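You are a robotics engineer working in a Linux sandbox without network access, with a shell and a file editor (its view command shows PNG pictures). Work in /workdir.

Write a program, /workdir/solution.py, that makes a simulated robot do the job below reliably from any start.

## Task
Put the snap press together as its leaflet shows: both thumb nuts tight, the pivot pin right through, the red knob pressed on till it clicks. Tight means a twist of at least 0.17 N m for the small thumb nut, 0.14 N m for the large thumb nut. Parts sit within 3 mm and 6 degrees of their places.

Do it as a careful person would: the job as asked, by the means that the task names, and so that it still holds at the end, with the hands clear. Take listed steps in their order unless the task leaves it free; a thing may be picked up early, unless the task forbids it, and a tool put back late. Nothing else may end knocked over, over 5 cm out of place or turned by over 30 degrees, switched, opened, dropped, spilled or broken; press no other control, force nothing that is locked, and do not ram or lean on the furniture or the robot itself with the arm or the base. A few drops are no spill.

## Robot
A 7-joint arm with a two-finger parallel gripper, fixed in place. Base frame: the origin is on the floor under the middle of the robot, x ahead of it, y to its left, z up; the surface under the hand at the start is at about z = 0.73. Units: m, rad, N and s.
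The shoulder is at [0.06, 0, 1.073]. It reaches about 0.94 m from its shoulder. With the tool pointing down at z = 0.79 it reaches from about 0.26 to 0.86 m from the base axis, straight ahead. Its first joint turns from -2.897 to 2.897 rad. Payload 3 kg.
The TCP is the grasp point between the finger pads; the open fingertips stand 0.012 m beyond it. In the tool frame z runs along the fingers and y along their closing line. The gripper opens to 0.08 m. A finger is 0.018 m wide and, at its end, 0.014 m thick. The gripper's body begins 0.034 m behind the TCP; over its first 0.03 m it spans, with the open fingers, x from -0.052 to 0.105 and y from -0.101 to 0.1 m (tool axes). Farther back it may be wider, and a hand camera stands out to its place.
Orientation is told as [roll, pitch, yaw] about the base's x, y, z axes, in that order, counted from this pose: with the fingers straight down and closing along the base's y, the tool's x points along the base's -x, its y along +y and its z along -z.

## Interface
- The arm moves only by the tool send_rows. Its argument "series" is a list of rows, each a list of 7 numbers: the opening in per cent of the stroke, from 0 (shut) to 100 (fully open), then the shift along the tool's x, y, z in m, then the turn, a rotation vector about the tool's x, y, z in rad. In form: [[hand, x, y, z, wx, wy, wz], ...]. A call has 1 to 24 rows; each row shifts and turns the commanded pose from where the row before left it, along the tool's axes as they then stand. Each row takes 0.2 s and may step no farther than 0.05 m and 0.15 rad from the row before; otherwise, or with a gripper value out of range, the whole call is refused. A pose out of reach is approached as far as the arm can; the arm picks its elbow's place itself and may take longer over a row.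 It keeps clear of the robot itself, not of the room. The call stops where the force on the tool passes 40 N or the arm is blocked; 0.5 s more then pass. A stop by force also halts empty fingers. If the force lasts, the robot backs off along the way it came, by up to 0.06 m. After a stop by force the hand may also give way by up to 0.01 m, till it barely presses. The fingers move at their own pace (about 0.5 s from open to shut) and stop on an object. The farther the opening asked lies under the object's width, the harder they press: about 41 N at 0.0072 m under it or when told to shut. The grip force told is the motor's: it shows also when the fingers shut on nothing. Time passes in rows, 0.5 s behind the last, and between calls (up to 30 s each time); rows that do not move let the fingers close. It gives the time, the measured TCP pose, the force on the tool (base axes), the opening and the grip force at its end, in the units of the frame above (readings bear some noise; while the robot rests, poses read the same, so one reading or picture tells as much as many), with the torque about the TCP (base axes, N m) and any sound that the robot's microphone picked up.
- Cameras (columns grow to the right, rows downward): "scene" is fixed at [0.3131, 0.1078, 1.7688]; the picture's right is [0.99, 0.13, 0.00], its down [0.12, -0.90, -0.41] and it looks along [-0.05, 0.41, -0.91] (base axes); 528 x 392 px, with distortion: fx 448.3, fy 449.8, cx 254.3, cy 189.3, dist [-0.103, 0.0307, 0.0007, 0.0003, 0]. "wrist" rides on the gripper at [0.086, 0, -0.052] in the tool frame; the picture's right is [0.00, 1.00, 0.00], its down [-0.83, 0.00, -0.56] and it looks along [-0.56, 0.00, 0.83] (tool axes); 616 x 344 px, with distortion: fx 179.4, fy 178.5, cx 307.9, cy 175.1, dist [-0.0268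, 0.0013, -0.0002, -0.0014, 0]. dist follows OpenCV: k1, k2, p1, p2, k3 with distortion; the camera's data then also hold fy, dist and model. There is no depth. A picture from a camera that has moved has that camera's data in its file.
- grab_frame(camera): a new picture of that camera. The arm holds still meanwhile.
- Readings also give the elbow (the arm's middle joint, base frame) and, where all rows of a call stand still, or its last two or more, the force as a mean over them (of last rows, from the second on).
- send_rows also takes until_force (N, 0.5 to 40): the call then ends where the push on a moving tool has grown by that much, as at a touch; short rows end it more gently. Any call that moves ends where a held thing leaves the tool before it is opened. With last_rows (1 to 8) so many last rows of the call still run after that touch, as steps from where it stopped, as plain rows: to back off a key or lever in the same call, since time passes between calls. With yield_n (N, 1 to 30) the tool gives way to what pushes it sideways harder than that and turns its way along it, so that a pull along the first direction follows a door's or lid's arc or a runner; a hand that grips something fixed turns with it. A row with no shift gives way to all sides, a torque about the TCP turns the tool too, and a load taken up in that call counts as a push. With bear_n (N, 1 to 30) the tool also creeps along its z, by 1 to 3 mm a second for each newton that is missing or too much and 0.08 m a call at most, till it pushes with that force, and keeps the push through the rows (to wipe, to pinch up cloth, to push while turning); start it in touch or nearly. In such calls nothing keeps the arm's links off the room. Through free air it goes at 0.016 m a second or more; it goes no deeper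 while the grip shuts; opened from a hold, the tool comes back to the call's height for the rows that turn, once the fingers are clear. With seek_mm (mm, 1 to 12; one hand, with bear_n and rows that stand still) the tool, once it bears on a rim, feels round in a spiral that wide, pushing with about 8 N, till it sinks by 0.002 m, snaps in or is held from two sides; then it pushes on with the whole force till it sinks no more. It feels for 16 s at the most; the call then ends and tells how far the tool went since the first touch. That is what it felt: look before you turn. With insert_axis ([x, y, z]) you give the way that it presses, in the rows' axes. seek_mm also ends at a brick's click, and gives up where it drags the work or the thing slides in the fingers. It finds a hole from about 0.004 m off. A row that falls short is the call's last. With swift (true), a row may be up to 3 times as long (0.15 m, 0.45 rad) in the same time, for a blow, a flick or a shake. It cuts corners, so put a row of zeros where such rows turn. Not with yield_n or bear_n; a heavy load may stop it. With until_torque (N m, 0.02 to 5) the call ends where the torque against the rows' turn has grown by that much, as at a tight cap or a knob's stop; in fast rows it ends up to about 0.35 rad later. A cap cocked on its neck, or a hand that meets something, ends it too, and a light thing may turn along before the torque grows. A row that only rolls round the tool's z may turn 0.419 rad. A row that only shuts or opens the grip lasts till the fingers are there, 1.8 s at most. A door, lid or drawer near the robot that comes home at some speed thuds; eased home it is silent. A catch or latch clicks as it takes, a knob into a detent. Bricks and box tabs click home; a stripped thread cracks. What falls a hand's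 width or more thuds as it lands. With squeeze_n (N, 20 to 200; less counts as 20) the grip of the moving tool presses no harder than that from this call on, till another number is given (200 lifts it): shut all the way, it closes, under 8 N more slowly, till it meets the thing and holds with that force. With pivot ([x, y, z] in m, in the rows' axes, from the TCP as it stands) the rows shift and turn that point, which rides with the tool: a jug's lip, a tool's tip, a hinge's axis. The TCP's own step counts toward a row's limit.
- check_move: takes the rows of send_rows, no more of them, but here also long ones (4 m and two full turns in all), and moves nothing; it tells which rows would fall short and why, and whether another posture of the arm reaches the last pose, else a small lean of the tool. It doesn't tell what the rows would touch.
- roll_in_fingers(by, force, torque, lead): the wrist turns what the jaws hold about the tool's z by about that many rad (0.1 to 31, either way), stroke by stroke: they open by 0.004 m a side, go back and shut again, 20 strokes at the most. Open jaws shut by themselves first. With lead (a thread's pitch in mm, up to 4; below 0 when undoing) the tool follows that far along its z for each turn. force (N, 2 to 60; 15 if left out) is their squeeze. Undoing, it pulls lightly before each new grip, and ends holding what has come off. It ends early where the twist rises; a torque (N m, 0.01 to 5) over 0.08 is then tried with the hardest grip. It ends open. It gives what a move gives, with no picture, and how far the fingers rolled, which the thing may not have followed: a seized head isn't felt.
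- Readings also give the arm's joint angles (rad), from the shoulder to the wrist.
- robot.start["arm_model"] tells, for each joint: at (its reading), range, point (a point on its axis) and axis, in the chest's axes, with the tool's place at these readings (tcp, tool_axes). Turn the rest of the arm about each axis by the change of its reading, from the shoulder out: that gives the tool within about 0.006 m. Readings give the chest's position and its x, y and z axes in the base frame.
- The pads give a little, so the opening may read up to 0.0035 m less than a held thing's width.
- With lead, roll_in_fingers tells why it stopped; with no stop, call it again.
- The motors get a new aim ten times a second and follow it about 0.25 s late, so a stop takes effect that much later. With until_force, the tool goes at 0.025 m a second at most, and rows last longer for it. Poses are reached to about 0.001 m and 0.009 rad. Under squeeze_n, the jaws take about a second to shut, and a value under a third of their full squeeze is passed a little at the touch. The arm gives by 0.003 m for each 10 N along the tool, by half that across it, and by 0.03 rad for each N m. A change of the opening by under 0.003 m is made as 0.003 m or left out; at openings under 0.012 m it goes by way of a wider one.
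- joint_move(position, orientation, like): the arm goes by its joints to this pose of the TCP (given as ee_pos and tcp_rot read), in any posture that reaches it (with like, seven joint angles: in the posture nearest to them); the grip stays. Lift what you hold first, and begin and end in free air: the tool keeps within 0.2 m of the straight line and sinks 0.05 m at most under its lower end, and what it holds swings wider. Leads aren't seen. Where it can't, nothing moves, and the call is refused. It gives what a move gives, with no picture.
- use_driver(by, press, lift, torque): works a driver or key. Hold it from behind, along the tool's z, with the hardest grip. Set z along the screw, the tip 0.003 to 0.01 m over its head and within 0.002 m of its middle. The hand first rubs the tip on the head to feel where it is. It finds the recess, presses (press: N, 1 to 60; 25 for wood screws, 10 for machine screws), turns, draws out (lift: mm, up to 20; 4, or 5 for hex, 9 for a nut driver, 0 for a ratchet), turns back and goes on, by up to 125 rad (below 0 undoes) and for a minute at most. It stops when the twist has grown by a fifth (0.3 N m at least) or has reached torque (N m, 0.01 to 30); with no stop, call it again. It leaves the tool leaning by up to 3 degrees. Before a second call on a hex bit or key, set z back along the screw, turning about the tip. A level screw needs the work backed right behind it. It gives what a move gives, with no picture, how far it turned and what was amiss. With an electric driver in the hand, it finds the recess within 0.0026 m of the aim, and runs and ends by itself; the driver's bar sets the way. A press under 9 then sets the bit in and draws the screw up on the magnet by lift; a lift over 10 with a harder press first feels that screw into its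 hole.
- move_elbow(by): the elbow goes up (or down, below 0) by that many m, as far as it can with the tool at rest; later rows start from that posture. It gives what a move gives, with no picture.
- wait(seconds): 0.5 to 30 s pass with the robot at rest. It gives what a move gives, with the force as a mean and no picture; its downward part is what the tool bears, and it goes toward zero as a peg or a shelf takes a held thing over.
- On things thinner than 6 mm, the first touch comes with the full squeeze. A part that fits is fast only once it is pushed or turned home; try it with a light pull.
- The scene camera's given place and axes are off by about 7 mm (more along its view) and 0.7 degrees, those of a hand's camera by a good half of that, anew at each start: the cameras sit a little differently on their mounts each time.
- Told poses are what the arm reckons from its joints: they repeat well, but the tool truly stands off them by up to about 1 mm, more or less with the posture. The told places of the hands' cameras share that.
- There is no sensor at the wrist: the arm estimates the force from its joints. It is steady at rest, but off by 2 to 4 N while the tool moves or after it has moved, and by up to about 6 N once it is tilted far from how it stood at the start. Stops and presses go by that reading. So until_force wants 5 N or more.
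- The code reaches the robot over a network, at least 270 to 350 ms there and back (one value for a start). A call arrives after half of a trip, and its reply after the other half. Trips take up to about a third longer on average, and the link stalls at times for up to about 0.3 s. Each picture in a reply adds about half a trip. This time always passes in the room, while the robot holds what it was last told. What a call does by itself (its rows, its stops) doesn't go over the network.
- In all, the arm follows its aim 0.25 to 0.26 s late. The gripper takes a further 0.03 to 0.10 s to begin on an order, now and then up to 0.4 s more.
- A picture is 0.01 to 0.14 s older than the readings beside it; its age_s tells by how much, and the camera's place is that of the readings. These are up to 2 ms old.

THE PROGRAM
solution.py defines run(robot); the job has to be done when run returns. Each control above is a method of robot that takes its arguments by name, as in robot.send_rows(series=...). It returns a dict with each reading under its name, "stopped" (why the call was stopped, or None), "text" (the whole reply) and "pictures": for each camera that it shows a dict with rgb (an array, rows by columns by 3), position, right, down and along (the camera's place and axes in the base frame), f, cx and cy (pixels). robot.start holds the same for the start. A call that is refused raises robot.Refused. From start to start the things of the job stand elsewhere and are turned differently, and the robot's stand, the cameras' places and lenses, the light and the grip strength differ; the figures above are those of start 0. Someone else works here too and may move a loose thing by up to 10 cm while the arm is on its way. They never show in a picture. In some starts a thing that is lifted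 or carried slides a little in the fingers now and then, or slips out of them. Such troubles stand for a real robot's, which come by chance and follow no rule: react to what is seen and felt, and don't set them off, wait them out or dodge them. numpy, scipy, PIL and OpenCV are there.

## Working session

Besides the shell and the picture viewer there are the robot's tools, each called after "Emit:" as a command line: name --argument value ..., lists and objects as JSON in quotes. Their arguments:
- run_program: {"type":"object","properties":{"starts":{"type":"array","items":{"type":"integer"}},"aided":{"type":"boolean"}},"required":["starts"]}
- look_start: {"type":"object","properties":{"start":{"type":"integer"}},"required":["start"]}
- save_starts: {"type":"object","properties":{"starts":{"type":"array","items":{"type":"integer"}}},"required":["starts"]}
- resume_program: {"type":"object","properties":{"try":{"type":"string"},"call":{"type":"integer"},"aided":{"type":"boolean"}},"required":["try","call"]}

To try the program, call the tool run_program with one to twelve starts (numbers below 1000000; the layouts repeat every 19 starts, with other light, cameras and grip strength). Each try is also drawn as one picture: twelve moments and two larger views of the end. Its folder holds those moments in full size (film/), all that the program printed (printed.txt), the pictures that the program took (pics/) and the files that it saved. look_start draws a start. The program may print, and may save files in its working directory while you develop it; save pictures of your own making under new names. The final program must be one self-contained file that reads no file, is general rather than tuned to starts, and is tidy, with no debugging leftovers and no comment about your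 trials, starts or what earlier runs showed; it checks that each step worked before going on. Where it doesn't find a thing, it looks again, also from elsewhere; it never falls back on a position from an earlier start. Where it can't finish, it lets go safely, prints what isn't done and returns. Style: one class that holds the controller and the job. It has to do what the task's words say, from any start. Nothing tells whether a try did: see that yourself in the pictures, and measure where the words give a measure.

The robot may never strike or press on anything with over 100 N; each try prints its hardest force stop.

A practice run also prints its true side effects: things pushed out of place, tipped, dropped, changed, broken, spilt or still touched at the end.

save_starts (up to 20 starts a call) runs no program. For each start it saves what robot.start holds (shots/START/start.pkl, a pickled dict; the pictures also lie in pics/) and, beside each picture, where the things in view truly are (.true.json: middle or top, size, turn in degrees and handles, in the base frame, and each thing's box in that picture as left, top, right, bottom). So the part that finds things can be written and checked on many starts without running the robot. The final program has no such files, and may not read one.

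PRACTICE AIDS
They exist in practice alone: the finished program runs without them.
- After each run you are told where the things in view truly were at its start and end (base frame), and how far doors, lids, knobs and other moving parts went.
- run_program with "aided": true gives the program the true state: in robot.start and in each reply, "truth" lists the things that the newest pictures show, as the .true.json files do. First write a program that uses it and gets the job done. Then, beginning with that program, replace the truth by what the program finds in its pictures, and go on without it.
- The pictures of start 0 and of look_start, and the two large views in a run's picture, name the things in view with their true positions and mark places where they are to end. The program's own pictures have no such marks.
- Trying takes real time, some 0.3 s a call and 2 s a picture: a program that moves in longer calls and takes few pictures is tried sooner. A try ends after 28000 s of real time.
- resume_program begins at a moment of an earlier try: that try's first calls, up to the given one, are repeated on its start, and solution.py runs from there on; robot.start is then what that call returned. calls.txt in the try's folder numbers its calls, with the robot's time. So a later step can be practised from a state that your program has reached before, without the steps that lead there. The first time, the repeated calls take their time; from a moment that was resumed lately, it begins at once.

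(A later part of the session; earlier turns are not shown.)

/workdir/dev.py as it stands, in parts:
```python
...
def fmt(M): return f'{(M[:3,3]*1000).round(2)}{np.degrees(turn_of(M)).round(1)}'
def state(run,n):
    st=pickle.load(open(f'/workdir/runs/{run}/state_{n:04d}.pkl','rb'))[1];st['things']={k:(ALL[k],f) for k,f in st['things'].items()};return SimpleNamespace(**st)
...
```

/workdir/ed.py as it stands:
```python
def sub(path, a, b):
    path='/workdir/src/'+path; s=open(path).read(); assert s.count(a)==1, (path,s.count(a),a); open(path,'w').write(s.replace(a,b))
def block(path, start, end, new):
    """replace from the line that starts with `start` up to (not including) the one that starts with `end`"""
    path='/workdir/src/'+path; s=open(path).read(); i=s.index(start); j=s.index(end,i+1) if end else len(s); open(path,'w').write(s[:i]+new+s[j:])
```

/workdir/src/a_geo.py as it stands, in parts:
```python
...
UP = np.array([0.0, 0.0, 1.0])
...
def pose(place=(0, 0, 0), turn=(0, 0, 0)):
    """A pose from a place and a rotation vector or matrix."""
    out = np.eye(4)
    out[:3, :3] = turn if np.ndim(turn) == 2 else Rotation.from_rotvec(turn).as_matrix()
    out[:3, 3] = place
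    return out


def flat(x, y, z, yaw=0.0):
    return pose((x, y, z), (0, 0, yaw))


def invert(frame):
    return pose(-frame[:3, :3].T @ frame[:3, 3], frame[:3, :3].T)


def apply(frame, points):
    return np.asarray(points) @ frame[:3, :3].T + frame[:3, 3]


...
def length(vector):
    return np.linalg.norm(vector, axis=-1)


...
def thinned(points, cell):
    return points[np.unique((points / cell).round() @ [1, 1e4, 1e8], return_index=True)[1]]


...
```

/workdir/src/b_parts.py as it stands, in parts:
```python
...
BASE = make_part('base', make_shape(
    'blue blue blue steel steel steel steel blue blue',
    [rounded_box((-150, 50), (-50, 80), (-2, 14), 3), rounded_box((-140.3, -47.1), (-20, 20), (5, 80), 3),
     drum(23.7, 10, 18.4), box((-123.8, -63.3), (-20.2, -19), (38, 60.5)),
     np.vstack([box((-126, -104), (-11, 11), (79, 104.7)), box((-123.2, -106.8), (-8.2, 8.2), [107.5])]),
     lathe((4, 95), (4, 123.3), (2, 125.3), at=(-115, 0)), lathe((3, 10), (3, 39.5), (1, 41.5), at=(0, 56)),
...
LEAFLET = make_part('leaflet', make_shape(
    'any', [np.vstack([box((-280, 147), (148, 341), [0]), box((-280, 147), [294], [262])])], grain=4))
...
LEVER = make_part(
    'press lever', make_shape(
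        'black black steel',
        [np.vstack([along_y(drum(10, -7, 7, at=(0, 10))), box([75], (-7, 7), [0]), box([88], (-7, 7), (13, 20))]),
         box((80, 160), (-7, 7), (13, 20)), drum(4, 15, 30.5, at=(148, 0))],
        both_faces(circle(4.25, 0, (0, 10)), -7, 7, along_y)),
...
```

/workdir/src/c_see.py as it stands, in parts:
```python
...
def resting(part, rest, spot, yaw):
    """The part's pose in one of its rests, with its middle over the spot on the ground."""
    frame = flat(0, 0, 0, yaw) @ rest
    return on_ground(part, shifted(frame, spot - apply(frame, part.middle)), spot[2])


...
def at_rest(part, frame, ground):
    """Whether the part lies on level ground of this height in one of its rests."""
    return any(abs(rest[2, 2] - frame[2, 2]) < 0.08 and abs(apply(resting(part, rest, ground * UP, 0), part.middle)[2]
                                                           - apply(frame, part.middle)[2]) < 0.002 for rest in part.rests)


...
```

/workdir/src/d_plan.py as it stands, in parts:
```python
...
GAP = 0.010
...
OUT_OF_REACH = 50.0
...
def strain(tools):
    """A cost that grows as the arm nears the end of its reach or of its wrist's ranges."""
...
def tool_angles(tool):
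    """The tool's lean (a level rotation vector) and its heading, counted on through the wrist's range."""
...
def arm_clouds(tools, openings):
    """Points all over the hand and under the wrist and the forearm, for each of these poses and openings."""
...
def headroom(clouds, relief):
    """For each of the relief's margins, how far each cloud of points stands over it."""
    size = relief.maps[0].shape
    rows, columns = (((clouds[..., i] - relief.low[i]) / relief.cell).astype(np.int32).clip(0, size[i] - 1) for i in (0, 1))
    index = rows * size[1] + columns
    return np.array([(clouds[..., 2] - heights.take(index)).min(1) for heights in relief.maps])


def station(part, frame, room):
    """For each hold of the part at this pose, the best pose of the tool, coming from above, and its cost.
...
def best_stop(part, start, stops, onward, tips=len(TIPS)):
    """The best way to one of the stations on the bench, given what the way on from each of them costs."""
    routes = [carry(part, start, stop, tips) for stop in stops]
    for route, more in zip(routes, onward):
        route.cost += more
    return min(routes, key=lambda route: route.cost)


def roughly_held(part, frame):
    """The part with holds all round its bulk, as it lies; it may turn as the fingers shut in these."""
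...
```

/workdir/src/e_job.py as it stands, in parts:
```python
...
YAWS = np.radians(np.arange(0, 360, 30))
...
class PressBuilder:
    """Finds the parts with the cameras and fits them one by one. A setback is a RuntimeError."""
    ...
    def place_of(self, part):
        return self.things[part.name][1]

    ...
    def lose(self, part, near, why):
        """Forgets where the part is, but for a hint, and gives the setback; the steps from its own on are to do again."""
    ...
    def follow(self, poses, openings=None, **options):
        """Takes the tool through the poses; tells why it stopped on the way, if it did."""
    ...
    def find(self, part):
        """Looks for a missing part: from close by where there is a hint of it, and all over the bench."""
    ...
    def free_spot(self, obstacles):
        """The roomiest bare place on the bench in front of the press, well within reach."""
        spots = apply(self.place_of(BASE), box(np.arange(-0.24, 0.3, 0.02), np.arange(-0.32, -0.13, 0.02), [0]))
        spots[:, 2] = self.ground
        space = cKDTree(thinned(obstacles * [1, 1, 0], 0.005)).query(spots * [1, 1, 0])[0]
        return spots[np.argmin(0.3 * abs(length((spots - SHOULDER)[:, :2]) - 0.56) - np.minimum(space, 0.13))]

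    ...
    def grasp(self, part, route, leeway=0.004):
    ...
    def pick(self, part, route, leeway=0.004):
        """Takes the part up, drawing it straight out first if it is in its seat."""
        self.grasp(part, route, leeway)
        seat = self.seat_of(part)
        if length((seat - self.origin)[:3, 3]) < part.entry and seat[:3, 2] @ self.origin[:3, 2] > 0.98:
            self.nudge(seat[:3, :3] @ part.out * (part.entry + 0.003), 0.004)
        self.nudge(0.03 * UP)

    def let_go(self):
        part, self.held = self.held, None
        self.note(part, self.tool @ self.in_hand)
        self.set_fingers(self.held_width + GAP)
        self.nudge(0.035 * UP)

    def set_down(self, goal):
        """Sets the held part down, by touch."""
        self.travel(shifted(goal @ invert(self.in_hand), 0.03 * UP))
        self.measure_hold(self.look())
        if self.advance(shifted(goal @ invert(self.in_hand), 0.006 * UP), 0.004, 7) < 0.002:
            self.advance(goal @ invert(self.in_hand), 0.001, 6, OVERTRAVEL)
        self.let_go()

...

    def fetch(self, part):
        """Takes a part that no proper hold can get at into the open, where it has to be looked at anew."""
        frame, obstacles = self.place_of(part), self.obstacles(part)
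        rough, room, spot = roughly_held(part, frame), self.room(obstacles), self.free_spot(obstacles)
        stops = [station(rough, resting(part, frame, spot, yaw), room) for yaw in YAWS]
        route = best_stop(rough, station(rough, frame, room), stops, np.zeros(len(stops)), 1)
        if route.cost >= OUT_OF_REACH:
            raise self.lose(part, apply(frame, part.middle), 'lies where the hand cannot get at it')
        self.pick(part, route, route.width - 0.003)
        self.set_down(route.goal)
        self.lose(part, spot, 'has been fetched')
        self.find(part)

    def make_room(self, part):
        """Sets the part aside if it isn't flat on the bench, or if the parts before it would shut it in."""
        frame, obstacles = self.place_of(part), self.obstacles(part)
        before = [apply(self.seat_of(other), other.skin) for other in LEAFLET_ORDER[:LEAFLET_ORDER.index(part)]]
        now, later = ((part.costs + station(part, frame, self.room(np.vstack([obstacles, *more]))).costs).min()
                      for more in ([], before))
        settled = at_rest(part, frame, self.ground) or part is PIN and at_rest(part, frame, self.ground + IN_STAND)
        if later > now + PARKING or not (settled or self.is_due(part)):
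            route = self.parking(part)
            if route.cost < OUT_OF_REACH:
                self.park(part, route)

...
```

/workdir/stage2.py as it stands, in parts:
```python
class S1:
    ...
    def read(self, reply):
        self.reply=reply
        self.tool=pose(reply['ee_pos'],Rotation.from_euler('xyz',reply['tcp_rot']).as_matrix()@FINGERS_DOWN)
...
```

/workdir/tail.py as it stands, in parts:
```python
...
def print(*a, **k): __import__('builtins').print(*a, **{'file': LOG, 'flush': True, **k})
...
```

```bash
cd /workdir && cat src/d_plan.py; cat src/b_parts.py
```

```text
# ---------------------------------------------------------------- planning

GAP = 0.010
STROKE = 0.08
OUT_OF_REACH = 50.0
ROUGH_DEPTHS = (0.008, 0.003, 1.2), (0.012, 0.003, -0.2), (0.02, 0.007, -0.4)
MARGINS = 0.002, 0.004, 0.008, 0.014
FINGER_POINTS = np.vstack([thinned(FINGER.skin, 0.005), *FINGER.corners])
BODY_POINTS = np.vstack([thinned(PALM.skin, 0.009), *PALM.corners, thinned(WRIST.skin[WRIST.skin[:, 2] > -0.07], 0.008),
                         thinned(WRIST.skin, 0.025)])
HAND_POINTS = np.float32(np.vstack([FINGER_POINTS, FINGER_POINTS * [1, -1, 1], BODY_POINTS]))
HAND_SIDES = np.float32(np.repeat([0.5, -0.5, 0], [len(FINGER_POINTS)] * 2 + [len(BODY_POINTS)]))
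HAND_CORNERS = HAND_POINTS[ConvexHull(HAND_POINTS).vertices]
BOWL = 0.08 * np.vstack([[-UP]] + [circle(np.sin(angle), -np.cos(angle), corners=corners)
                                   for angle, corners in ((0.45, 7), (0.9, 12), (1.4, 15))])
SPINS = np.array([flat(0, 0, 0, angle) for angle in np.radians(np.arange(0, 360, 15))])


def hand_shapes(tool, opening):
    return [(PALM, tool)] + [(FINGER, tool @ flat(0, 0, 0, side) @ flat(0, opening / 2, 0)) for side in (0, np.pi)]


def posture(tools):
    """With the elbow up: the wrist's centre, the forearm's direction and the way from the wrist to the tool's axis."""
    fingers = tools[..., :3, 2]
    flange = tools[..., :3, 3] - 0.207 * fingers - SHOULDER
    forearm = unit(flange * [1, 1, 0]) - UP / 2
    for _ in range(3):
        offset = unit(forearm - dot(forearm, fingers)[..., None] * fingers)
        wrist = flange - 0.088 * offset
        stretch = length(wrist)[..., None]
        dip = np.arccos(np.minimum((stretch ** 2 + 0.0476) / (0.7856 * stretch), 1)) + 0.21
        forearm = unit(wrist) * np.cos(dip) + unit(np.cross(wrist, np.cross(wrist, UP))) * np.sin(dip)
    return wrist + SHOULDER, forearm, offset


def wrist_roll(tools):
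    """How far the last joint is from the middle of its range, counted like a heading."""
    offset, camera_side = posture(tools)[2], tools[..., :3, 0]
    return wrapped(np.arctan2(dot(np.cross(offset, camera_side), tools[..., :3, 2]), -dot(offset, camera_side)) - np.pi / 4)


def strain(tools):
    """A cost that grows as the arm nears the end of its reach or of its wrist's ranges."""
    wrist, forearm, _ = posture(tools)
    stretch, roll = length(wrist - SHOULDER), abs(wrist_roll(tools))
    bend = np.arccos(np.clip(dot(forearm, tools[..., :3, 2]), -1, 1))
    backward = dot(np.cross(unit(np.cross(wrist - SHOULDER, UP)), forearm), tools[..., :3, 2])
    nearness = np.maximum([(stretch - 0.685) / 0.032, (0.3 - stretch) / 0.07, (roll - 2.3) / 0.42, (0.55 - bend) / 0.35,
                           (backward + 0.1) / 0.3], 0)
    return np.where(nearness > 1, OUT_OF_REACH, nearness ** 2 + 2 * nearness ** 8).sum(0) + 0.01 * roll


def tool_angles(tool):
    """The tool's lean (a level rotation vector) and its heading, counted on through the wrist's range."""
    axis = np.cross(tool[:3, 2], UP)
    lean = unit(axis) * np.arctan2(length(axis), -tool[2, 2])
    level = pose(turn=-lean)[:3, :3] @ tool[:3, :3] @ FINGERS_DOWN
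    about = np.arctan2(tool[1, 3], tool[0, 3]) + np.pi / 4 + wrist_roll(tool)
    return lean, about + wrapped(np.arctan2(level[1, 0], level[0, 0]) - about)


def between(start, end, step, turn=0.14):
    """The tool's poses on the way, so far apart at the most; the heading keeps within the wrist's range."""
    (lean, heading), (last_lean, last_heading) = tool_angles(start), tool_angles(end)
    shift = end[:3, 3] - start[:3, 3]
    count = 1 + int(max(length(shift) / step, (abs(last_heading - heading) + length(last_lean - lean)) / turn))
    return [tool_pose(start[:3, 3] + share * shift, heading + share * (last_heading - heading),
                      lean + share * (last_lean - lean)) for share in np.arange(1, count + 1) / count]


def arm_clouds(tools, openings):
    """Points all over the hand and under the wrist and the forearm, for each of these poses and openings."""
    tools = np.float32(tools)
    spread = HAND_SIDES[:, None] * (np.float32(openings)[..., None] * tools[:, :3, 1])[:, None]
    hand = HAND_POINTS @ tools[:, :3, :3].transpose(0, 2, 1) + tools[:, None, :3, 3] + spread
    wrist, forearm, offset = posture(tools)
    hinge = np.cross(offset, tools[:, :3, 2])
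    centres = [wrist + 0.05 * offset, wrist + 0.06 * hinge, wrist - 0.06 * hinge] + [wrist - by * forearm for by in (0, 0.08, 0.16)]
    return np.hstack([hand] + [np.float32(centre[:, None] + BOWL) for centre in centres])


def make_relief(points, ground, margins):
    """For each sideways margin, a map of the heights of the points on the ground."""
    cell = margins[0] / 2
    rim = round(margins[-1] / cell) + 2
    low = points[:, :2].min(0) - rim * cell
    cells = np.round((points[:, :2] - low) / cell).astype(int)
    maps = [np.full(cells.max(0) + rim + 1, ground, np.float32)]
    np.maximum.at(maps[0], tuple(cells.T), np.float32(points[:, 2]))
    for more in np.diff([0, *margins]):
        maps.append(cv2.dilate(maps[-1], cv2.getStructuringElement(cv2.MORPH_ELLIPSE, (2 * round(more / cell) + 1,) * 2)))
    return SimpleNamespace(low=np.float32(low - cell / 2), cell=cell, ground=ground, maps=maps[1:])


def headroom(clouds, relief):
    """For each of the relief's margins, how far each cloud of points stands over it."""
    size = relief.maps[0].shape
    rows, columns = (((clouds[..., i] - relief.low[i]) / relief.cell).astype(np.int32).clip(0, size[i] - 1) for i in (0, 1))
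    index = rows * size[1] + columns
    return np.array([(clouds[..., 2] - heights.take(index)).min(1) for heights in relief.maps])


def station(part, frame, room):
    """For each hold of the part at this pose, the best pose of the tool, coming from above, and its cost.

    The room has a relief, walls and shunned poses. Only poses that may be the best are tested against it.
    """
    tools = (frame @ (SPINS if part.round else SPINS[:1]))[None] @ part.holds[:, None]
    lean = np.arccos(np.clip(-tools[..., 2, 2], -1, 1))
    costs = (lean / 0.5) ** 2 + (tools[..., 2, 1] / 0.2) ** 2 + OUT_OF_REACH * (lean > 1.15)
    for other in room.shunned:
        costs += 2 * np.exp(-((tools - other)[..., :3, :] ** 2).sum(-2) @ [2, 2, 2, 400])
    likely = tools[costs < 8]
    grounded = (likely[:, 2, :3] @ HAND_CORNERS.T).min(1) + likely[:, 2, 3] < room.ground
    costs[costs < 8] += strain(likely) + OUT_OF_REACH * grounded
    costs[costs >= 8] = OUT_OF_REACH
    untested, own = costs < 8, make_relief(apply(frame, part.skin), room.ground, MARGINS[:1])
    while True:
        best = np.arange(len(costs)), costs.argmin(1)
        batch = tuple(index[untested[best]][:100] for index in best)
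        if not len(batch[0]):
            return SimpleNamespace(frame=frame, tools=tools[best], costs=costs[best])
        clouds = arm_clouds(tools[batch], part.widths[batch[0]] + GAP)
        rooms = headroom(clouds, room)
        walled = (clouds[:, ::3] @ room.walls[:3] + room.walls[3]).min((1, 2)) < 0.03
        blocked = walled | (np.minimum(rooms[0], headroom(clouds, own)[0]) < 0.0007)
        costs[batch] += OUT_OF_REACH * blocked + [0.8, 0.4, 0.15] @ np.clip(1 - rooms[1:] / 0.003, 0, 1)
        untested[batch] = False


def carry(part, start, end, tips=1):
    """The best way to take the part from one station to another in one hold; it may arrive at so many of the TIPS."""
    costs = part.costs + start.costs + end.costs[part.tipped[:tips]] + (TIPS[:tips, None] / 0.13) ** 2
    tip, best = np.unravel_index(costs.argmin(), costs.shape)
    hold = invert(start.frame) @ start.tools[best]
    return SimpleNamespace(cost=costs[tip, best], hold=hold, width=part.widths[best],
                           goal=end.tools[part.tipped[tip, best]] @ invert(hold))


def best_stop(part, start, stops, onward, tips=len(TIPS)):
    """The best way to one of the stations on the bench, given what the way on from each of them costs."""
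    routes = [carry(part, start, stop, tips) for stop in stops]
    for route, more in zip(routes, onward):
        route.cost += more
    return min(routes, key=lambda route: route.cost)


def roughly_held(part, frame):
    """The part with holds all round its bulk, as it lies; it may turn as the fingers shut in these."""
    skin, holds = apply(frame, part.skin[::1 + len(part.skin) // 2000]), []
    for heading, pitch in product(np.radians(np.arange(0, 360, 15)), np.radians([-40, -30, -20, -10, 0, 15, 30])):
        tool = tool_pose(skin.mean(0), heading) @ pose(turn=(0, pitch, 0))
        points = apply(invert(tool), skin)
        for aside, (depth, past_middle, shallow) in product(np.linspace(-0.45, 0.45, 7) * part.radius, ROUGH_DEPTHS):
            slab = points[abs(points[:, 0] - aside) < 0.009]
            if len(slab) > 20:
                tip = min(slab[:, 2].min() + depth, slab[:, 2].mean() + past_middle)
                across = slab[slab[:, 2] < tip, 1]
                hold = invert(frame) @ tool @ flat(aside, (across.min() + across.max()) / 2, tip - FINGERTIP)
                offset = length(apply(frame @ hold, [0, 0, 0])[:2] - skin.mean(0)[:2])
                holds.append((hold, np.ptp(across), 70 * np.ptp(across) + 35 * offset + shallow))
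    rough = with_holds(part, [hold for hold in holds if hold[1] < STROKE - GAP])
    rough.round = False
    return rough


def peered_at(part):
    """The round part with poses of the open hand, as holds, from which the camera sees its top; near ones cost less."""
    top = part.skin[:, 2].max()
    return with_holds(part, [(tool_pose((0.086 - 0.6 * away, 0, top + 0.8 * away - 0.052), 0), STROKE - GAP, 60 * away)
                             for away in np.arange(0.06, 0.2, 0.01)])


def rolling_over(part, frame):
    """The poses of a part as it rolls about its lower edge, from its side till it would drop onto its foot."""
    side = np.sign(frame[2, 1])
    edge = frame @ flat(0, -side * part.skin[:, 1].max(), 0)
    return [edge @ pose(turn=(-side * angle, 0, 0)) @ invert(edge) @ frame for angle in np.linspace(0, 1.26, 19)]


def rolling(part, frame, room):
    """The best way to roll a long part onto its foot, if it lies on its side at this pose."""
    if part.name not in ROLLED or abs(frame[2, 1]) < 0.995:
        return SimpleNamespace(cost=OUT_OF_REACH)
    part = ROLLED[part.name]
    return carry(part, *(station(part, stage, room) for stage in rolling_over(part, frame)[::18]))


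def widest_stroke(place, opening, room):
    """The pose at this place from which the hand can roll farthest clockwise, and how far."""
    step = 0.02
    tools = np.array([tool_pose(place, heading) for heading in np.arctan2(place[1], place[0]) + np.arange(3.2, -1.7, -step)])
    free = headroom(arm_clouds(tools, opening), room)[0] > 0.0005
    runs = np.cumsum(free) - np.maximum.accumulate(np.cumsum(free) * ~free)
    steps = min(runs.max() - 1, 140)
    return tools[runs.argmax() - (runs.max() + steps) // 2], steps * step


def drum(radius, low, high, bevel=0.0, at=(0, 0)):
    return lathe((radius - bevel, low), (radius, low + bevel), (radius, high - bevel), (radius - bevel, high), at=at)


def both_faces(loop, low, high, turn=lambda points: points):
    """The rims of a hole that goes through from one height to another."""
    return [(turn(loop + [0, 0, z]), turn(UP[None] * side)[0]) for z, side in ((low, -1), (high, 1))]


# ---------------------------------------------------------------- the hand, the press and its parts

def grip(xs, ys, zs, axis=1, cost=0.0):
    """The holds on a block that the pads close on along an axis: (tool's pose, width, cost) each."""
    block, holds = box(xs, ys, zs) * MM, []
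    middle = block.mean(0)
    for side, pitch in product((1, -1), np.radians(np.arange(0, 360, 5))):
        closing = side * np.eye(3)[axis]
        fingers = Rotation.from_rotvec(closing * pitch).apply(np.eye(3)[axis - 1])
        front = ((block - middle) @ fingers).min()
        holds += [(pose(middle + fingers * (front + depth * MM - FINGERTIP), np.c_[np.cross(closing, fingers), closing, fingers]),
                   np.ptp(block[:, axis]), cost + shallow)
                  for depth, shallow in GRIP_DEPTHS if depth < 9.5 - front / MM]
    return holds


def round_grip(radius, low, high, cost=0.0):
    holds = grip((0, 0), (-radius, radius), (low, high), 1, cost)
    return holds[:len(holds) // 2]


def with_holds(part, holds):
    """The part with these holds; "tipped" lists for each of the TIPS the holds that are pitched by that much more."""
    tools, widths, costs = map(np.array, zip(*holds))
    keys = [((tools @ pose(turn=(0, tip, 0)))[:, :3] * [1, 1, 1, 20]).reshape(len(tools), -1) for tip in TIPS]
    tipped = cKDTree(keys[0]).query(keys)[1]
    return SimpleNamespace(**{**vars(part), 'holds': tools, 'widths': widths, 'costs': costs, 'tipped': tipped})


def make_part(name, shape, downs=((0, 0, -1),), round=False, holds=(), on=None, seat=(0, 0, 0), turn=(0, 0, 0),
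              entry=0, out=(0, 0, 1), slack=2, hover=0, pitch=0, play=(0.0007, 0.0007, 0.0003, 0.002, 0.002, 0.008), mark=None):
    """A shape with the directions, in its own frame, on which it can rest; a round one is so about z.

    It belongs at the seat in the frame of the part that it goes on. It may first touch at the entry,
    so far out along its own direction "out", and a light push brings it within the slack of its seat,
    while it hovers so much over that. A nut has a pitch. The play tells how it may shift and turn there.
    Ends that look alike differ by a mark: the radii between which one has a step, its contrast, and whether that is the top.
    """
    rests = [pose(turn=Rotation.align_vectors([-UP], [down])[0].as_matrix()) for down in downs]
    part = SimpleNamespace(
        name=name, rests=rests, round=round, on=on, seat=pose(np.array(seat) * MM, turn), play=play, out=np.array(out), mark=mark,
        entry=entry * MM, slack=slack * MM, hover=hover * MM, pitch=pitch * MM, **vars(shape))
    return with_holds(part, holds) if holds else part


FINGERTIP = 0.012
TIPS = np.radians([0, 5, -5, 10, -10, 15, -15])
GRIP_DEPTHS = (4, 1.6), (6, 0.7), (9, 0.25), (12, 0.05), (15, 0.0)
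FINGER = make_shape('any', [box((-9, 9), (0, 15), (-6, 12)),
                            np.vstack([box((-9, 9), (7, 15), [-5]), box((-11, 11), (10, 27), (-25, -40))])])
PALM = make_shape('any', [np.vstack([box((-24, 24), (-102, 102), [-33]), box((-34, 34), (-102, 102), (-46, -104))])], grain=4)
WRIST = make_shape('any', [np.vstack([lathe((12, -30), (23, -45), (23, -75), at=(86, 0)), box([30], (-22, 22), (-60, -104))]),
                           lathe((45, -54), (54, -56), (54, -104), (48, -170)), drum(68, -290, -165)], grain=6)

ROUND_RESTS = (0, 0, -1), (1, 0, 0), (0, 0, 1)
THREADED = 0.0002, 0.0002, 0.003, 0.002, 0.002, 0.002
FLAT_RESTS = (0, 0, -1), (0, 1, 0), (0, -1, 0)
BASE = make_part('base', make_shape(
    'blue blue blue steel steel steel steel blue blue',
    [rounded_box((-150, 50), (-50, 80), (-2, 14), 3), rounded_box((-140.3, -47.1), (-20, 20), (5, 80), 3),
     drum(23.7, 10, 18.4), box((-123.8, -63.3), (-20.2, -19), (38, 60.5)),
     np.vstack([box((-126, -104), (-11, 11), (79, 104.7)), box((-123.2, -106.8), (-8.2, 8.2), [107.5])]),
     lathe((4, 95), (4, 123.3), (2, 125.3), at=(-115, 0)), lathe((3, 10), (3, 39.5), (1, 41.5), at=(0, 56)),
     box((-19.8, -16), (38, 75), (10, 17)), box((16, 19.8), (38, 75), (10, 17))],
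    [(circle(19.1, 18.4), UP)], grain=2.5))
LEAFLET = make_part('leaflet', make_shape(
    'any', [np.vstack([box((-280, 147), (148, 341), [0]), box((-280, 147), [294], [262])])], grain=4))
STAND = make_part('pin stand', make_shape(
    'any', [box((-73, 19), (-17, 43), (0, 10)), drum(13.5, 0, 46, at=(-50, 13)), box((-14, 14), (-17, 0), (0, 19)),
            box((-12, 12), (7, 12), (0, 32)), box((-12, 12), (28, 34), (0, 32))]))

HOLDER = make_part(
    'die holder', make_shape('black', [drum(18, 0, 18)], [(circle(7.4, 18), UP)]),
    ROUND_RESTS, True, round_grip(18, 0, 18), BASE, (0, 0, 14), entry=5, mark=(3, 12, 0.35, True))
DIE = make_part(
    'lower die', make_shape('brass', [drum(7, 0, 22, 1)]),
    ROUND_RESTS, True, round_grip(7, 8, 21) + round_grip(7, 1, 14, 0.5), HOLDER, (0, 0, 8.4), entry=10, slack=3,
    mark=(1, 5.5, 0.115, True))
GUIDE = make_part(
    'hem guide', make_shape('orange', [box((-26, 26), (-25.7, -18.3), (0, 25.7)), box((-15, 15), (-20, 16), (0, 12))],
                            both_faces(circle(3.5, 0), 0, 12)),
    [(0, 0, -1), (0, -1, 0), (0, 0.371, 0.929), (0.952, 0.305, 0), (-0.952, 0.305, 0)], False,
    grip((-15, 15), (-6, 10), (0, 12), 0) + grip((-26, 26), (-25.7, -18.3), (8, 25.7), 0, 0.9)
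    + grip((-8, 8), (-25.7, -18.3), (12, 25.7), 1, 0.7) + grip((-15, 15), (0, 16), (0, 12), 2), BASE, (0, 56, 14), entry=28)
SMALL_NUT = make_part(
    'small thumb nut', make_shape('brass', [drum(12.4, 4, 18), drum(7, 0, 5)], both_faces(circle(3.2, 0), 0, 18)),
    ROUND_RESTS, True, round_grip(12.4, 4, 18), BASE, (0, 56, 26), entry=16, slack=9.5, pitch=1.0,
    play=THREADED, mark=(5, 10, 0.14, False))
HEAD = make_part(
    'press head', make_shape(
        'blue', [box((-140, 18.5), (-18, 18), (0, 28)), box((-76, -47), (-18, -7.6), (20, 88)),
                 box((-76, -47), (7.6, 18), (20, 88)), box((-76, -70.5), (-18, 18), (20, 82)),
                 box((-76, -55.7), (-18, 18), (20, 66))],
        both_faces(circle(6.25, 0), 0, 28) + both_faces(rectangle((-126.2, -103.8), (-11.2, 11.2), 0), 0, 28)
        + both_faces(circle(4.3, 0, (-60, 77)), -18, 18, along_y)),
    FLAT_RESTS, False, grip((-70, -52), (-18, 18), (70, 88)) + grip((-76, -47), (-9, 9), (70, 88), 0, 0.6)
    + grip((-76, -47), (-18, 18), (40, 42), 0, 1.0),
    BASE, (0, 0, 80), entry=46, slack=4, play=(0.0002, 0.0005, 0.0001, 0.001, 0.001, 0.008))
LARGE_NUT = make_part(
    'large thumb nut', make_shape('green', [drum(16.8, 4, 18), drum(10, 0, 5)], both_faces(circle(4, 0), 0, 18)),
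    ROUND_RESTS, True, round_grip(16.8, 4, 18), HEAD, (-115, 0, 28), entry=18, slack=10.5, pitch=1.5,
    play=THREADED, mark=(6, 13, 0.13, False))
SPRING = make_part(
    'return spring', make_shape('steel', [drum(9.3, 0, 25.8, 0.6)], both_faces(circle(7.4, 0), 0, 25.8)),
    ROUND_RESTS[:2], True, round_grip(9.3, 6, 25.8), HEAD, (0, 0, 28), entry=4, slack=12)
RAM = make_part(
    'press ram', make_shape('steel mirror', [drum(11, 72, 84), lathe((5, 0), (6, 1), (6, 74))]),
    [(0, 0, -1), (0.9975, 0, -0.07), (0, 0, 1)], True,
    round_grip(11, 72, 84) + round_grip(6, 44, 60, 0.5) + round_grip(6, 26, 42, 1.0), HEAD, (0, 0, -18), entry=72, slack=4)
LEVER = make_part(
    'press lever', make_shape(
        'black black steel',
        [np.vstack([along_y(drum(10, -7, 7, at=(0, 10))), box([75], (-7, 7), [0]), box([88], (-7, 7), (13, 20))]),
         box((80, 160), (-7, 7), (13, 20)), drum(4, 15, 30.5, at=(148, 0))],
        both_faces(circle(4.25, 0, (0, 10)), -7, 7, along_y)),
    FLAT_RESTS, False, grip((50, 66), (-7, 7), (0, 20)) + grip((28, 44), (-7, 7), (0, 20), 1, 0.6)
    + grip((82, 98), (-7, 7), (13, 20), 1, 0.8) + grip((50, 66), (-7, 7), (0, 20), 2), HEAD, (-60, 0, 67), (0, 0.03, 0),
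    entry=23, out=(1, 0, 0), hover=4, play=(0.0007, 0.0015, 0.0015, 0.02, 0.02, 0.015))
PIN = make_part(
    'pivot pin', make_shape('brass steel', [drum(10, -17.5, 0, 1), lathe((3.7, -1), (3.7, 41), (1.5, 44))]),
    [(1, 0, 0), (0, 0, -1)], True, round_grip(10, -17.5, -7.5) + round_grip(3.7, 6, 20, 1.0), HEAD, (-60, -18, 77), (-np.pi / 2, 0, 0),
    entry=44, out=(0, 0, -1), slack=5)
KNOB = make_part(
    'palm knob', make_shape('red', [drum(12.7, 0, 16), lathe((16.8, 14.6), (16.8, 22.1), (15.8, 24.5), (13.6, 25.5))]),
    [*ROUND_RESTS, (0.963, 0, -0.27)], True, round_grip(16.8, 14.6, 22.1), LEVER, (148, 0, 20), entry=10.5, slack=6)

ROLLED = {HEAD.name: with_holds(HEAD, grip((-76, -47), (-9, 9), (70, 88), 0)),
          LEVER.name: with_holds(LEVER, grip((144, 152), (-4, 4), (32, 33), 0))}
LEAFLET_ORDER = HOLDER, DIE, GUIDE, SMALL_NUT, HEAD, LARGE_NUT, SPRING, RAM, LEVER, PIN, KNOB
SEARCH_ORDER = HEAD, GUIDE, LARGE_NUT, KNOB, LEVER, HOLDER, PIN, SMALL_NUT, DIE, RAM, SPRING
```

```bash
cd /workdir && ls -d runs/*start54 runs/*start35 runs/*start16 shots/* | head -40; for d in runs/*start54 runs/*start35 runs/027_start73; do echo $d; grep -E 'search press lever|plan press lever|parking press lever|fetch' $d/log.txt | head -5 | cut -c1-170; done; cat t32.py
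```

```text
runs/024_start35
runs/025_start54
shots/0
shots/1
shots/10
shots/11
shots/12
shots/13
shots/14
shots/15
shots/16
shots/17
shots/18
shots/2
shots/3
shots/4
shots/5
shots/6
shots/7
shots/8
shots/9
runs/025_start54
    search press lever 2.58 [118.87 121.71  -0.81][-0.   0.1  1.9] 0.8s
 plan press lever: cost 50.01 w14 hold [58.  0. 17.] goal [-59.51   0.09 146.88][-0.   1.7  0.1] lean 2 heading 90 (0.2s)
 parking press lever: cost 50.09 w14 hold [57.33 -0.   17.63] goal [-273.04 -126.97   -0.07][ -0.1   0.1 -45. ] lean 5 heading -315 (2.2s)
 plan press lever pivot pin: cost 50.01 w14 hold [58.  0. 17.] goal [-59.51   0.09 146.88][-0.   1.7  0.1] lean 2 heading 90 (0.1s)
 parking press lever pivot pin: cost 50.09 w14 hold [57.33 -0.   17.63] goal [-273.04 -126.97   -0.07][ -0.1   0.1 -45. ] lean 5 heading -315 (1.9s)
runs/024_start35
    search press lever 2.66 [119.13 121.72  -0.8 ][-0.   0.   1.8] 0.9s
 plan press lever: cost 50.01 w14 hold [58.  0. 17.] goal [-59.73  -0.2  146.9 ][ 0.   1.7 -0.2] lean 2 heading -270 (0.1s)
 parking press lever: cost 50.09 w14 hold [57.33  0.   17.63] goal [-273.   -126.94   -0.22][ -0.1   0.  -45. ] lean 5 heading -315 (2.1s)
 plan press lever pivot pin: cost 50.01 w14 hold [58.  0. 17.] goal [-59.73  -0.2  146.9 ][ 0.   1.7 -0.2] lean 2 heading -270 (0.1s)
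 parking press lever pivot pin: cost 50.09 w14 hold [57.33  0.   17.63] goal [-273.   -126.94   -0.22][ -0.1   0.  -45. ] lean 5 heading -315 (2.2s)
runs/027_start73
    search press lever 2.63 [118.92 121.64  -0.44][-0.   0.   1.9] 1.3s
 plan press lever: cost 50.01 w14 hold [58.  0. 17.] goal [-59.86   0.05 146.95][-0.   1.7  0.1] lean 2 heading 90 (0.1s)
 parking press lever: cost 50.09 w14 hold [57.33  0.   17.63] goal [-273.08 -127.01   -0.42][ -0.  -0. -45.] lean 5 heading -315 (1.4s)
 plan press lever pivot pin: cost 50.01 w14 hold [58.  0. 17.] goal [-59.86   0.05 146.95][-0.   1.7  0.1] lean 2 heading 90 (0.1s)
 parking press lever pivot pin: cost 50.09 w14 hold [57.33  0.   17.63] goal [-273.08 -127.01   -0.42][ -0.  -0. -45.] lean 5 heading -315 (1.5s)
__name__='x';exec(open('t15.py').read().replace("run=sys.argv[1]","run='024_start29'"))
radius=float(sys.argv[1]);BOWL=BOWL/length(BOWL[0])*radius
best={}
for d in sorted(glob.glob('runs/0[12]*_start*')):
    if not os.path.exists(d+'/log.txt'): continue
    L=open(d+'/log.txt').read();m=re.search(r'== (fit|park|roll_over) .* state (\d+)',L)
    if m and int(m.group(2))<60 and os.path.exists(f'{d}/state_{int(m.group(2)):04d}.pkl'): best[int(d.split('start')[1])%19]=(d[5:],int(m.group(2)))
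for s,(run,n) in sorted(best.items()):
    if len(sys.argv)>2 and s%2!=int(sys.argv[2]): continue
    me=PressBuilder.__new__(PressBuilder);vars(me).update(vars(state(run,n)));me.shunned=[];me.strayed=set()
    out=[]
    def park(p,r): out.append(f'ROOM {p.name.split()[-1]} {r.cost:.1f}');me.note(p,toppled(p,on_ground(p,r.goal,me.ground),me.ground))
    me.park=park
    if len(me.things)<14: print(s,run,'missing',14-len(me.things));continue
    for p in me.loose(): me.make_room(p)
    for p in LEAFLET_ORDER:
        t=simulate(me,p);c=t.split('direct ')[-1].split()[0]
        out.append(p.name.split()[-1][:3]+':'+(c if t.startswith('direct') else '['+t+']'))
        me.note(p,me.seat_of(p));me.fitted.append(p.name)
    print(s,run,' '.join(out),flush=True)ls: cannot access 'runs/*start16': No such file or directory
```

```bash
cd /workdir && cp -r src src_1820 && cat src/a_geo.py | sed -n 1,166p; cat t15.py; grep -n "def at_rest" -A22 src/c_see.py
```

```text
"""Puts the snap press together as its leaflet shows.

Lengths are in m, except in the drawings of the parts, which are in mm. A pose is a 4 x 4 matrix.
The press frame has its origin on the bench under the ring seat, x along the lever, y toward the
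hem guide and z up.
"""
from collections import Counter
from contextlib import suppress
from itertools import islice, product
from operator import itemgetter
from types import SimpleNamespace

import cv2
import numpy as np
from scipy.ndimage import gaussian_filter, map_coordinates, maximum_filter
from scipy.spatial import ConvexHull, cKDTree
from scipy.spatial.transform import Rotation

MM = 1e-3
UP = np.array([0.0, 0.0, 1.0])
FINGERS_DOWN = np.diag([-1.0, 1.0, -1.0])
SHOULDER = np.array([0.06, 0.0, 1.073])


# ---------------------------------------------------------------- poses

def pose(place=(0, 0, 0), turn=(0, 0, 0)):
    """A pose from a place and a rotation vector or matrix."""
    out = np.eye(4)
    out[:3, :3] = turn if np.ndim(turn) == 2 else Rotation.from_rotvec(turn).as_matrix()
    out[:3, 3] = place
    return out


def flat(x, y, z, yaw=0.0):
    return pose((x, y, z), (0, 0, yaw))


def invert(frame):
    return pose(-frame[:3, :3].T @ frame[:3, 3], frame[:3, :3].T)


def apply(frame, points):
    return np.asarray(points) @ frame[:3, :3].T + frame[:3, 3]


def shifted(frame, by):
    return pose(frame[:3, 3] + by, frame[:3, :3])


def turn_of(frame):
    return Rotation.from_matrix(frame[:3, :3]).as_rotvec()


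def length(vector):
    return np.linalg.norm(vector, axis=-1)


def dot(a, b):
    return (a * b).sum(-1)


def unit(vector):
    return vector / (length(vector)[..., None] + 1e-12)


def wrapped(angle):
    return (angle + np.pi) % (2 * np.pi) - np.pi


def tool_pose(place, heading, lean=(0, 0, 0)):
    return pose(place, lean) @ flat(0, 0, 0, heading) @ pose(turn=FINGERS_DOWN)


# ---------------------------------------------------------------- shapes, drawn in mm

def box(xs, ys, zs):
    return np.array([(x, y, z) for x in xs for y in ys for z in zs], float)


def rounded_box(xs, ys, zs, radius):
    corners = box(xs, ys, zs)
    outward = np.sign(corners - corners.mean(0))
    bulges = unit(box((0, 1), (0, 1), (0, 1))[1:])
    return np.vstack([corners + outward * radius * (bulge - 1) for bulge in bulges])


def circle(radius, z, at=(0, 0), corners=24):
    angles = np.arange(corners) * 2 * np.pi / corners
    return np.c_[at[0] + radius * np.cos(angles), at[1] + radius * np.sin(angles), np.full(corners, z)]


def lathe(*profile, at=(0, 0)):
    """A round solid from (radius, z) pairs."""
    return np.vstack([circle(radius, z, at) for radius, z in profile])


def rectangle(xs, ys, z):
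    return box(xs, ys, [z])[[0, 1, 3, 2]]


def along_y(points):
    return points[:, [0, 2, 1]]


def thinned(points, cell):
    return points[np.unique((points / cell).round() @ [1, 1e4, 1e8], return_index=True)[1]]


def make_shape(coats, solids, rims=(), grain=2.0):
    """Convex solids with their colours, and the rims (loop, normal) of holes and marks on their faces.

    The shape holds the solids' planes and corners, a skin of points, and samples of all edges:
    point, tangent, the normals of the two faces, whether it is sharp, its solid and its length.
    """
    planes, corners, edges, skin = [], [], [], []
    for owner, points in enumerate(solids):
        hull = ConvexHull(points)
        normals = hull.equations[:, :3]
        planes.append(np.unique(hull.equations.round(5), axis=0) * [1, 1, 1, MM])
        corners.append(points[hull.vertices] * MM)
        for i, triangle in enumerate(hull.simplices):
            a, b, c = points[triangle]
            steps = 1 + int(length(points[triangle] - [b, c, a]).max() / grain)
            u, v = np.array(np.tril_indices(steps + 1))[..., None] / steps
            skin.append(a + u * (b - a) + v * (c - b))
            for opposite, j in enumerate(hull.neighbors[i]):
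                bend = normals[i] @ normals[j]
                if j > i and bend < 0.99999:
                    edges.append((*points[np.delete(triangle, opposite)], normals[i], normals[j], bend < 0.6, owner))
    for loop, normal in rims:
        edges += [(a, b, normal, normal, True, -1) for a, b in zip(loop, np.roll(loop, 1, 0))]
    samples = []
    for a, b, left, right, sharp, owner in edges:
        count = max(1, round(length(b - a) / 2))
        samples += [[*(a + share * (b - a)) * MM, *unit(b - a), *left, *right, sharp, owner, length(b - a) * MM / count]
                    for share in (np.arange(count) + 0.5) / count]
    samples = np.array(samples)
    for owner, faces in enumerate(planes):
        outside = (samples[:, :3] @ faces[:, :3].T + faces[:, 3]).max(1) > 1e-4
        samples = samples[outside | np.isin(samples[:, 13], (owner, -1))]
    every = np.vstack(corners)
    return SimpleNamespace(
        coats=np.resize(coats.split(), len(solids)), planes=planes, corners=corners, edges=samples,
        skin=thinned(np.vstack(skin), grain) * MM, middle=(every.min(0) + every.max(0)) / 2,
        radius=length(np.ptp(every, axis=0)) / 2)


def outside_by(shape, points):
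    """For each solid of the shape, about how far the points (shape's frame) lie outside it."""
    return np.array([(points @ faces[:, :3].T + faces[:, 3]).max(-1) for faces in shape.planes])


def hidden(shape, frame, eye, points):
    """Which of the points the shape hides from the eye."""
    eye, points = apply(invert(frame), eye), apply(invert(frame), points)
    out = np.zeros(len(points), bool)
    for faces, corners in zip(shape.planes, shape.corners):
        middle = corners.mean(0)
        near = length(np.cross(unit(points - eye), middle - eye)) < length(corners - middle).max()
        start = faces[:, :3] @ eye + faces[:, 3] + 1e-4
        end = points[near] @ faces[:, :3].T + faces[:, 3] + 1e-4
        cut = start / np.where(start == end, 1e-12, start - end)
        enters, leaves = np.where(start > end, cut, 0).max(1), np.where(start < end, cut, 1).min(1)
        out[near] |= np.maximum(enters, 0) < np.minimum(leaves, 1)
    return out
exec(open('dev.py').read())
# can the planner bring each part to its seat from each stable rest?
run=sys.argv[1]
import re
L=open(f'runs/{run}/log.txt').read()
ns=sorted(int(f[-8:-4]) for f in glob.glob(f'runs/{run}/look_*.pkl'))
rng=np.random.default_rng(1)
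def simulate(me,part):
        out=[];t=time.time()
        def lean(F,r): return round(np.degrees(length(tool_angles(F@r.hold)[0])))
        def park(p,r):
            g=toppled(p,on_ground(p,r.goal,me.ground),me.ground)
            out.append(f'park {p.name[:9]} {r.cost:.1f} ({lean(me.place_of(p),r)},{lean(r.goal,r)}) tip{np.degrees(length(turn_of(invert(g)@r.goal))):.0f} z{g[2,2]:.1f}');me.note(p,g)
        def roll(p,r):
            out.append(f'roll {r.cost:.1f} ({lean(me.place_of(p),r)},{lean(r.goal,r)})');me.note(p,toppled(p,r.goal,me.ground))
        def pick(p,r,leeway): out.append(f'FETCH {r.cost:.1f} w{r.width*1000:.0f} ({lean(me.place_of(p),r)},{lean(r.goal,r)})');me.pending=(p,toppled(p,r.goal,me.ground))
        me.park,me.roll_over,me.pick,me.set_down,me.find=park,roll,pick,lambda g:0,lambda p:me.note(*me.pending)
        try: r=me.prepare(part);out.append(f'direct {r.cost:.1f} ({lean(me.place_of(part),r)},{lean(r.goal,r)})')
        except RuntimeError as e: out.append(str(e))
        return '; '.join(out)+f' {time.time()-t:.0f}s'
if __name__=='__main__':
  for part in ([PARTS[k] for k in sys.argv[2:]] or LEAFLET_ORDER):
    k=int(re.findall(rf'== fit {part.name} state (\d+)',L)[0])
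    rests=list(part.rests[1:])
    if part is PIN: rests=part.rests
    for rest in rests:
        me,_=look(run,[n for n in ns if n>k][0]);me.shunned=[];me.strayed=set()
        spot=me.free_spot(me.obstacles(part));F=resting(part,rest,spot,rng.uniform(0,6.28));me.note(part,F)
        print(part.name,(-rest[2,:3]).round(1),simulate(me,part),flush=True)
242:def at_rest(part, frame, ground):
243-    """Whether the part lies on level ground of this height in one of its rests."""
244-    return any(abs(rest[2, 2] - frame[2, 2]) < 0.08 and abs(apply(resting(part, rest, ground * UP, 0), part.middle)[2]
245-                                                           - apply(frame, part.middle)[2]) < 0.002 for rest in part.rests)
246-
247-
248-def agreement(votes):
249-    """The common verdict of the views' votes; a vote against counts twice."""
250-    votes = np.minimum(votes, 2 * votes)
251-    return votes.sum(0) / (np.maximum(abs(votes), abs(votes) > 0.1).sum(0) + 0.7)
252-
253-
254-def guesses(views, maps, part, rest, centre, span):
255-    """Poses in this rest on the ground round the centre whose slices agree best with the views' colours."""
256-    step = np.clip(part.radius / 15, 0.0025, 0.005)
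257-    half, size = int(span / step), int(part.radius / step) + 4
258-    frame = resting(part, rest, np.zeros(3), 0.0)
259-    layers = []
260-    top = apply(frame, np.vstack(part.corners))[:, 2].max()
261-    for height in (min(0.25 * top, 0.012), 0.55 * top, 0.93 * top):
262-        points = apply(invert(frame), level_grid(height * UP, size, step))
263-        inside = outside_by(part, points) < step / 4
264-        for colour in maps[0]:
```

```bash
cd /workdir && cat > p5.py <<'EOF'
exec(open('ed.py').read())
sub('src/d_plan.py', "np.linspace(-0.45, 0.45, 7) * part.radius", "np.linspace(-0.9, 0.9, 13) * part.radius")
sub('src/d_plan.py', '''def peered_at(part):''', '''def dragging(part, frame, route, room):
    """The tool's poses in the shortest drag over the bench, in the route's hold, after which a proper hold gets at the part."""
    tool, load = frame @ route.hold, apply(invert(route.hold), thinned(part.skin, 0.004))
    drags = product(np.arange(0.04, 0.21, 0.04), YAWS, np.radians([0, 30, -30, 60, -60]))
    for far, bearing, turn in sorted(drags, key=lambda drag: drag[0] + 0.05 * abs(drag[2])):
        shift = far * flat(0, 0, 0, bearing)[:3, 0]
        way = np.array([flat(*tool[:3, 3] + share * shift + 0.002 * UP, share * turn) @ pose(turn=tool[:3, :3])
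                        for share in np.linspace(0.05, 1, 20)])
        rooms = headroom(np.hstack([arm_clouds(way, route.width + GAP), [apply(stage, load) for stage in way]]), room)
        if min(rooms[0].min(), rooms[2, 8:].min()) > 0 and strain(way).max() < OUT_OF_REACH:
            if (part.costs + station(part, way[-1] @ invert(route.hold), room).costs).min() < 1:
                return list(way)
    return []


def peered_at(part):''')
block('src/e_job.py', '    def fetch(self, part):', '    def make_room(self, part):', '''    def fetch(self, part):
        """Brings a part that no proper hold can get at into the open; held far from its middle, it is dragged if it can be."""
        frame, obstacles = self.place_of(part), self.obstacles(part)
        rough, room, spot = roughly_held(part, frame), self.room(obstacles), self.free_spot(obstacles)
        stops = [station(rough, resting(part, frame, spot, yaw), room) for yaw in YAWS]
        route = best_stop(rough, station(rough, frame, room), stops, np.zeros(len(stops)), 1)
        if route.cost >= OUT_OF_REACH:
            raise self.lose(part, apply(frame, part.middle), 'lies where the hand cannot get at it')
        lopsided = length(route.hold[:3, 3] - part.skin.mean(0)) > 0.04
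        if lopsided and at_rest(part, frame, self.ground) and (way := dragging(part, frame, route, room)):
            self.grasp(part, route, route.width - 0.003)
            self.follow(way, until_force=12)
            self.let_go()
        else:
            self.pick(part, route, route.width - 0.003)
            self.set_down(route.goal)
        self.lose(part, apply(self.place_of(part), part.middle), 'has been fetched')
        self.find(part)

''')
EOF
cat ed.py; python3 p5.py; cat dev.py | head -60
cat > t40.py <<'EOF'
exec(open('dev.py').read())
for n in (313,333,354,374):
    me=PressBuilder.__new__(PressBuilder);vars(me).update(vars(state('027_start73',n)));me.shunned=[]
    part=LEVER;t=time.time()
    frame, obstacles = me.place_of(part), me.obstacles(part)
    rough, room, spot = roughly_held(part, frame), me.room(obstacles), me.free_spot(obstacles)
    stops = [station(rough, resting(part, frame, spot, yaw), room) for yaw in YAWS]
    route = best_stop(rough, station(rough, frame, room), stops, np.zeros(len(stops)), 1)
    P=invert(me.place_of(BASE))
    print(n,len(rough.holds),'cost',round(route.cost,2),'w',route.width*1000,'hold',fmt(route.hold),'lean',np.degrees(length(tool_angles(frame@route.hold)[0])).round(),time.time()-t, 'leaflet',fmt(P@me.place_of(LEAFLET)),part.skin.mean(0))
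    way=dragging(part,frame,route,room)
    print('  from',fmt(P@frame),'to',way and fmt(P@way[-1]@invert(route.hold)),time.time()-t)
EOF
python3 t40.py
```

```text
def sub(path, a, b):
    path='/workdir/src/'+path; s=open(path).read(); assert s.count(a)==1, (path,s.count(a),a); open(path,'w').write(s.replace(a,b))
def block(path, start, end, new):
    """replace from the line that starts with `start` up to (not including) the one that starts with `end`"""
    path='/workdir/src/'+path; s=open(path).read(); i=s.index(start); j=s.index(end,i+1) if end else len(s); open(path,'w').write(s[:i]+new+s[j:])
import os
os.environ['OMP_NUM_THREADS']=os.environ['OPENBLAS_NUM_THREADS']='1'
import sys,glob,json,pickle,time
for f in sorted(glob.glob('/workdir/src/*.py')): exec(compile(open(f).read(),f,'exec'))
from show import grid,lab,crop
from geo import camjson
np.set_printoptions(precision=2,suppress=True,linewidth=170)
NAMES={'holder':'die holder','die':'lower die','guide':'hem guide','small':'small thumb nut','head':'press head','large':'large thumb nut','spring':'return spring','ram':'press ram','lever':'press lever','pin':'pivot pin','knob':'palm knob'}
def truth(s): return {t['name']:t for t in json.load(open(f'/workdir/shots/{s%19}/pics/000_scene.true.json'))['things']}
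def draw(view,items,scale=3,box=None,pad=25,gain=1.0,size=None):
    if box is None:
        px=np.vstack([project(view,apply(F,np.vstack(S.corners))) for S,F in items[:1]])
        box=(*np.maximum(px.min(0)-pad,0).astype(int),*np.minimum(px.max(0)+pad,view.image.shape[1::-1]).astype(int))
    im=np.clip(view.image[box[1]:box[3],box[0]:box[2],::-1]*gain,0,255).astype(np.uint8)
    if im.size==0: return np.zeros((10,10,3),np.uint8)
    if size: scale=size/max(im.shape[:2])
    im=cv2.resize(im,None,fx=scale,fy=scale,interpolation=cv2.INTER_CUBIC)
    for S,F in items:
        for p in outline(view,S,F,[it for it in items if it[1] is not F])[1]:
            q=(p-box[:2]+.5)*scale-.5
            cv2.circle(im,(int(q[0]*8),int(q[1]*8)),6,(255,0,255),-1,cv2.LINE_AA,3)
    return im

PARTS=dict(head=HEAD,guide=GUIDE,large=LARGE_NUT,knob=KNOB,lever=LEVER,holder=HOLDER,pin=PIN,small=SMALL_NUT,die=DIE,ram=RAM,spring=SPRING)
def load_survey(s,run='008'):
    T,out=pickle.load(open(f'/workdir/runs/{run}_start{s}/survey.pkl','rb'))
    views=[make_view(p) for p,_,_ in out];M=invert(out[0][1])@views[0].camera
    for v,(p,tool,w) in zip(views,out): v.blockers=hand_shapes(tool,w);v.tool=tool
    def place(x): return T@pose(x[:3],x[3:6]),[v.tool@M@pose(x[6:9],x[9:]) for v in views]
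    x,sup=fit_edges(views,BASE,place,[.02,.02,.01,.003,.003,.1]+[.004]*3+[.01]*3,reaches=(14,10,8,6,4,3,2,1.5,1.5))
    return place(x)[0],views
ALL={p.name:p for p in (BASE,LEAFLET,STAND,*LEAFLET_ORDER)}
def fmt(M): return f'{(M[:3,3]*1000).round(2)}{np.degrees(turn_of(M)).round(1)}'
def state(run,n):
    st=pickle.load(open(f'/workdir/runs/{run}/state_{n:04d}.pkl','rb'))[1];st['things']={k:(ALL[k],f) for k,f in st['things'].items()};return SimpleNamespace(**st)
def look(run,n):
    """the state and the view at the grab_frame call n"""
    st,j,tr=pickle.load(open(f'/workdir/runs/{run}/look_{n:04d}.pkl','rb'));st['things']={k:(ALL[k],f) for k,f in st['things'].items()}
    st['held']=st['held'] and ALL[st['held']];me=PressBuilder.__new__(PressBuilder);vars(me).update(st);me.truth=tr;me.clutter=np.zeros((0,3))
    for f in glob.glob(f'/workdir/runs/{run}/pics/*.json'):
        if 'true' in f: continue
        q=json.load(open(f))
        if np.allclose(q['position'],j['position'],atol=1e-6) and q.get('age_s')==j.get('age_s'): break
    else: raise KeyError(n)
    j['rgb']=cv2.imread(f[:-4]+'png')[...,::-1].copy();v=make_view(j);v.file=f[:-4]+'png'
    if 'wrist' in f: v.tool=me.tool;v.camera=me.tool@me.mount;v.blockers=hand_shapes(me.tool,me.width)
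    return me,v
313 2872 cost 5.87 w 7.596109709118782 hold [147.34  -2.8   35.13][-97.2 130.9  17.1] lean 20.0 2.4116406440734863 leaflet [66.71  6.22  0.  ][-0.   0.   0.2] [ 0.07 -0.    0.01]Traceback (most recent call last):
  File "/workdir/p5.py", line 2, in <module>
    sub('src/d_plan.py', "np.linspace(-0.45, 0.45, 7) * part.radius", "np.linspace(-0.9, 0.9, 13) * part.radius")
    ~~~^^^^^^^^^^^^^^^^^^^^^^^^^^^^^^^^^^^^^^^^^^^^^^^^^^^^^^^^^^^^^^^^^^^^^^^^^^^^^^^^^^^^^^^^^^^^^^^^^^^^^^^^^^
  File "<string>", line 2, in sub
FileNotFoundError: [Errno 2] No such file or directory: '/workdir/src/src/d_plan.py'
Traceback (most recent call last):
  File "/workdir/t40.py", line 11, in <module>
    way=dragging(part,frame,route,room)
        ^^^^^^^^
NameError: name 'dragging' is not defined
```

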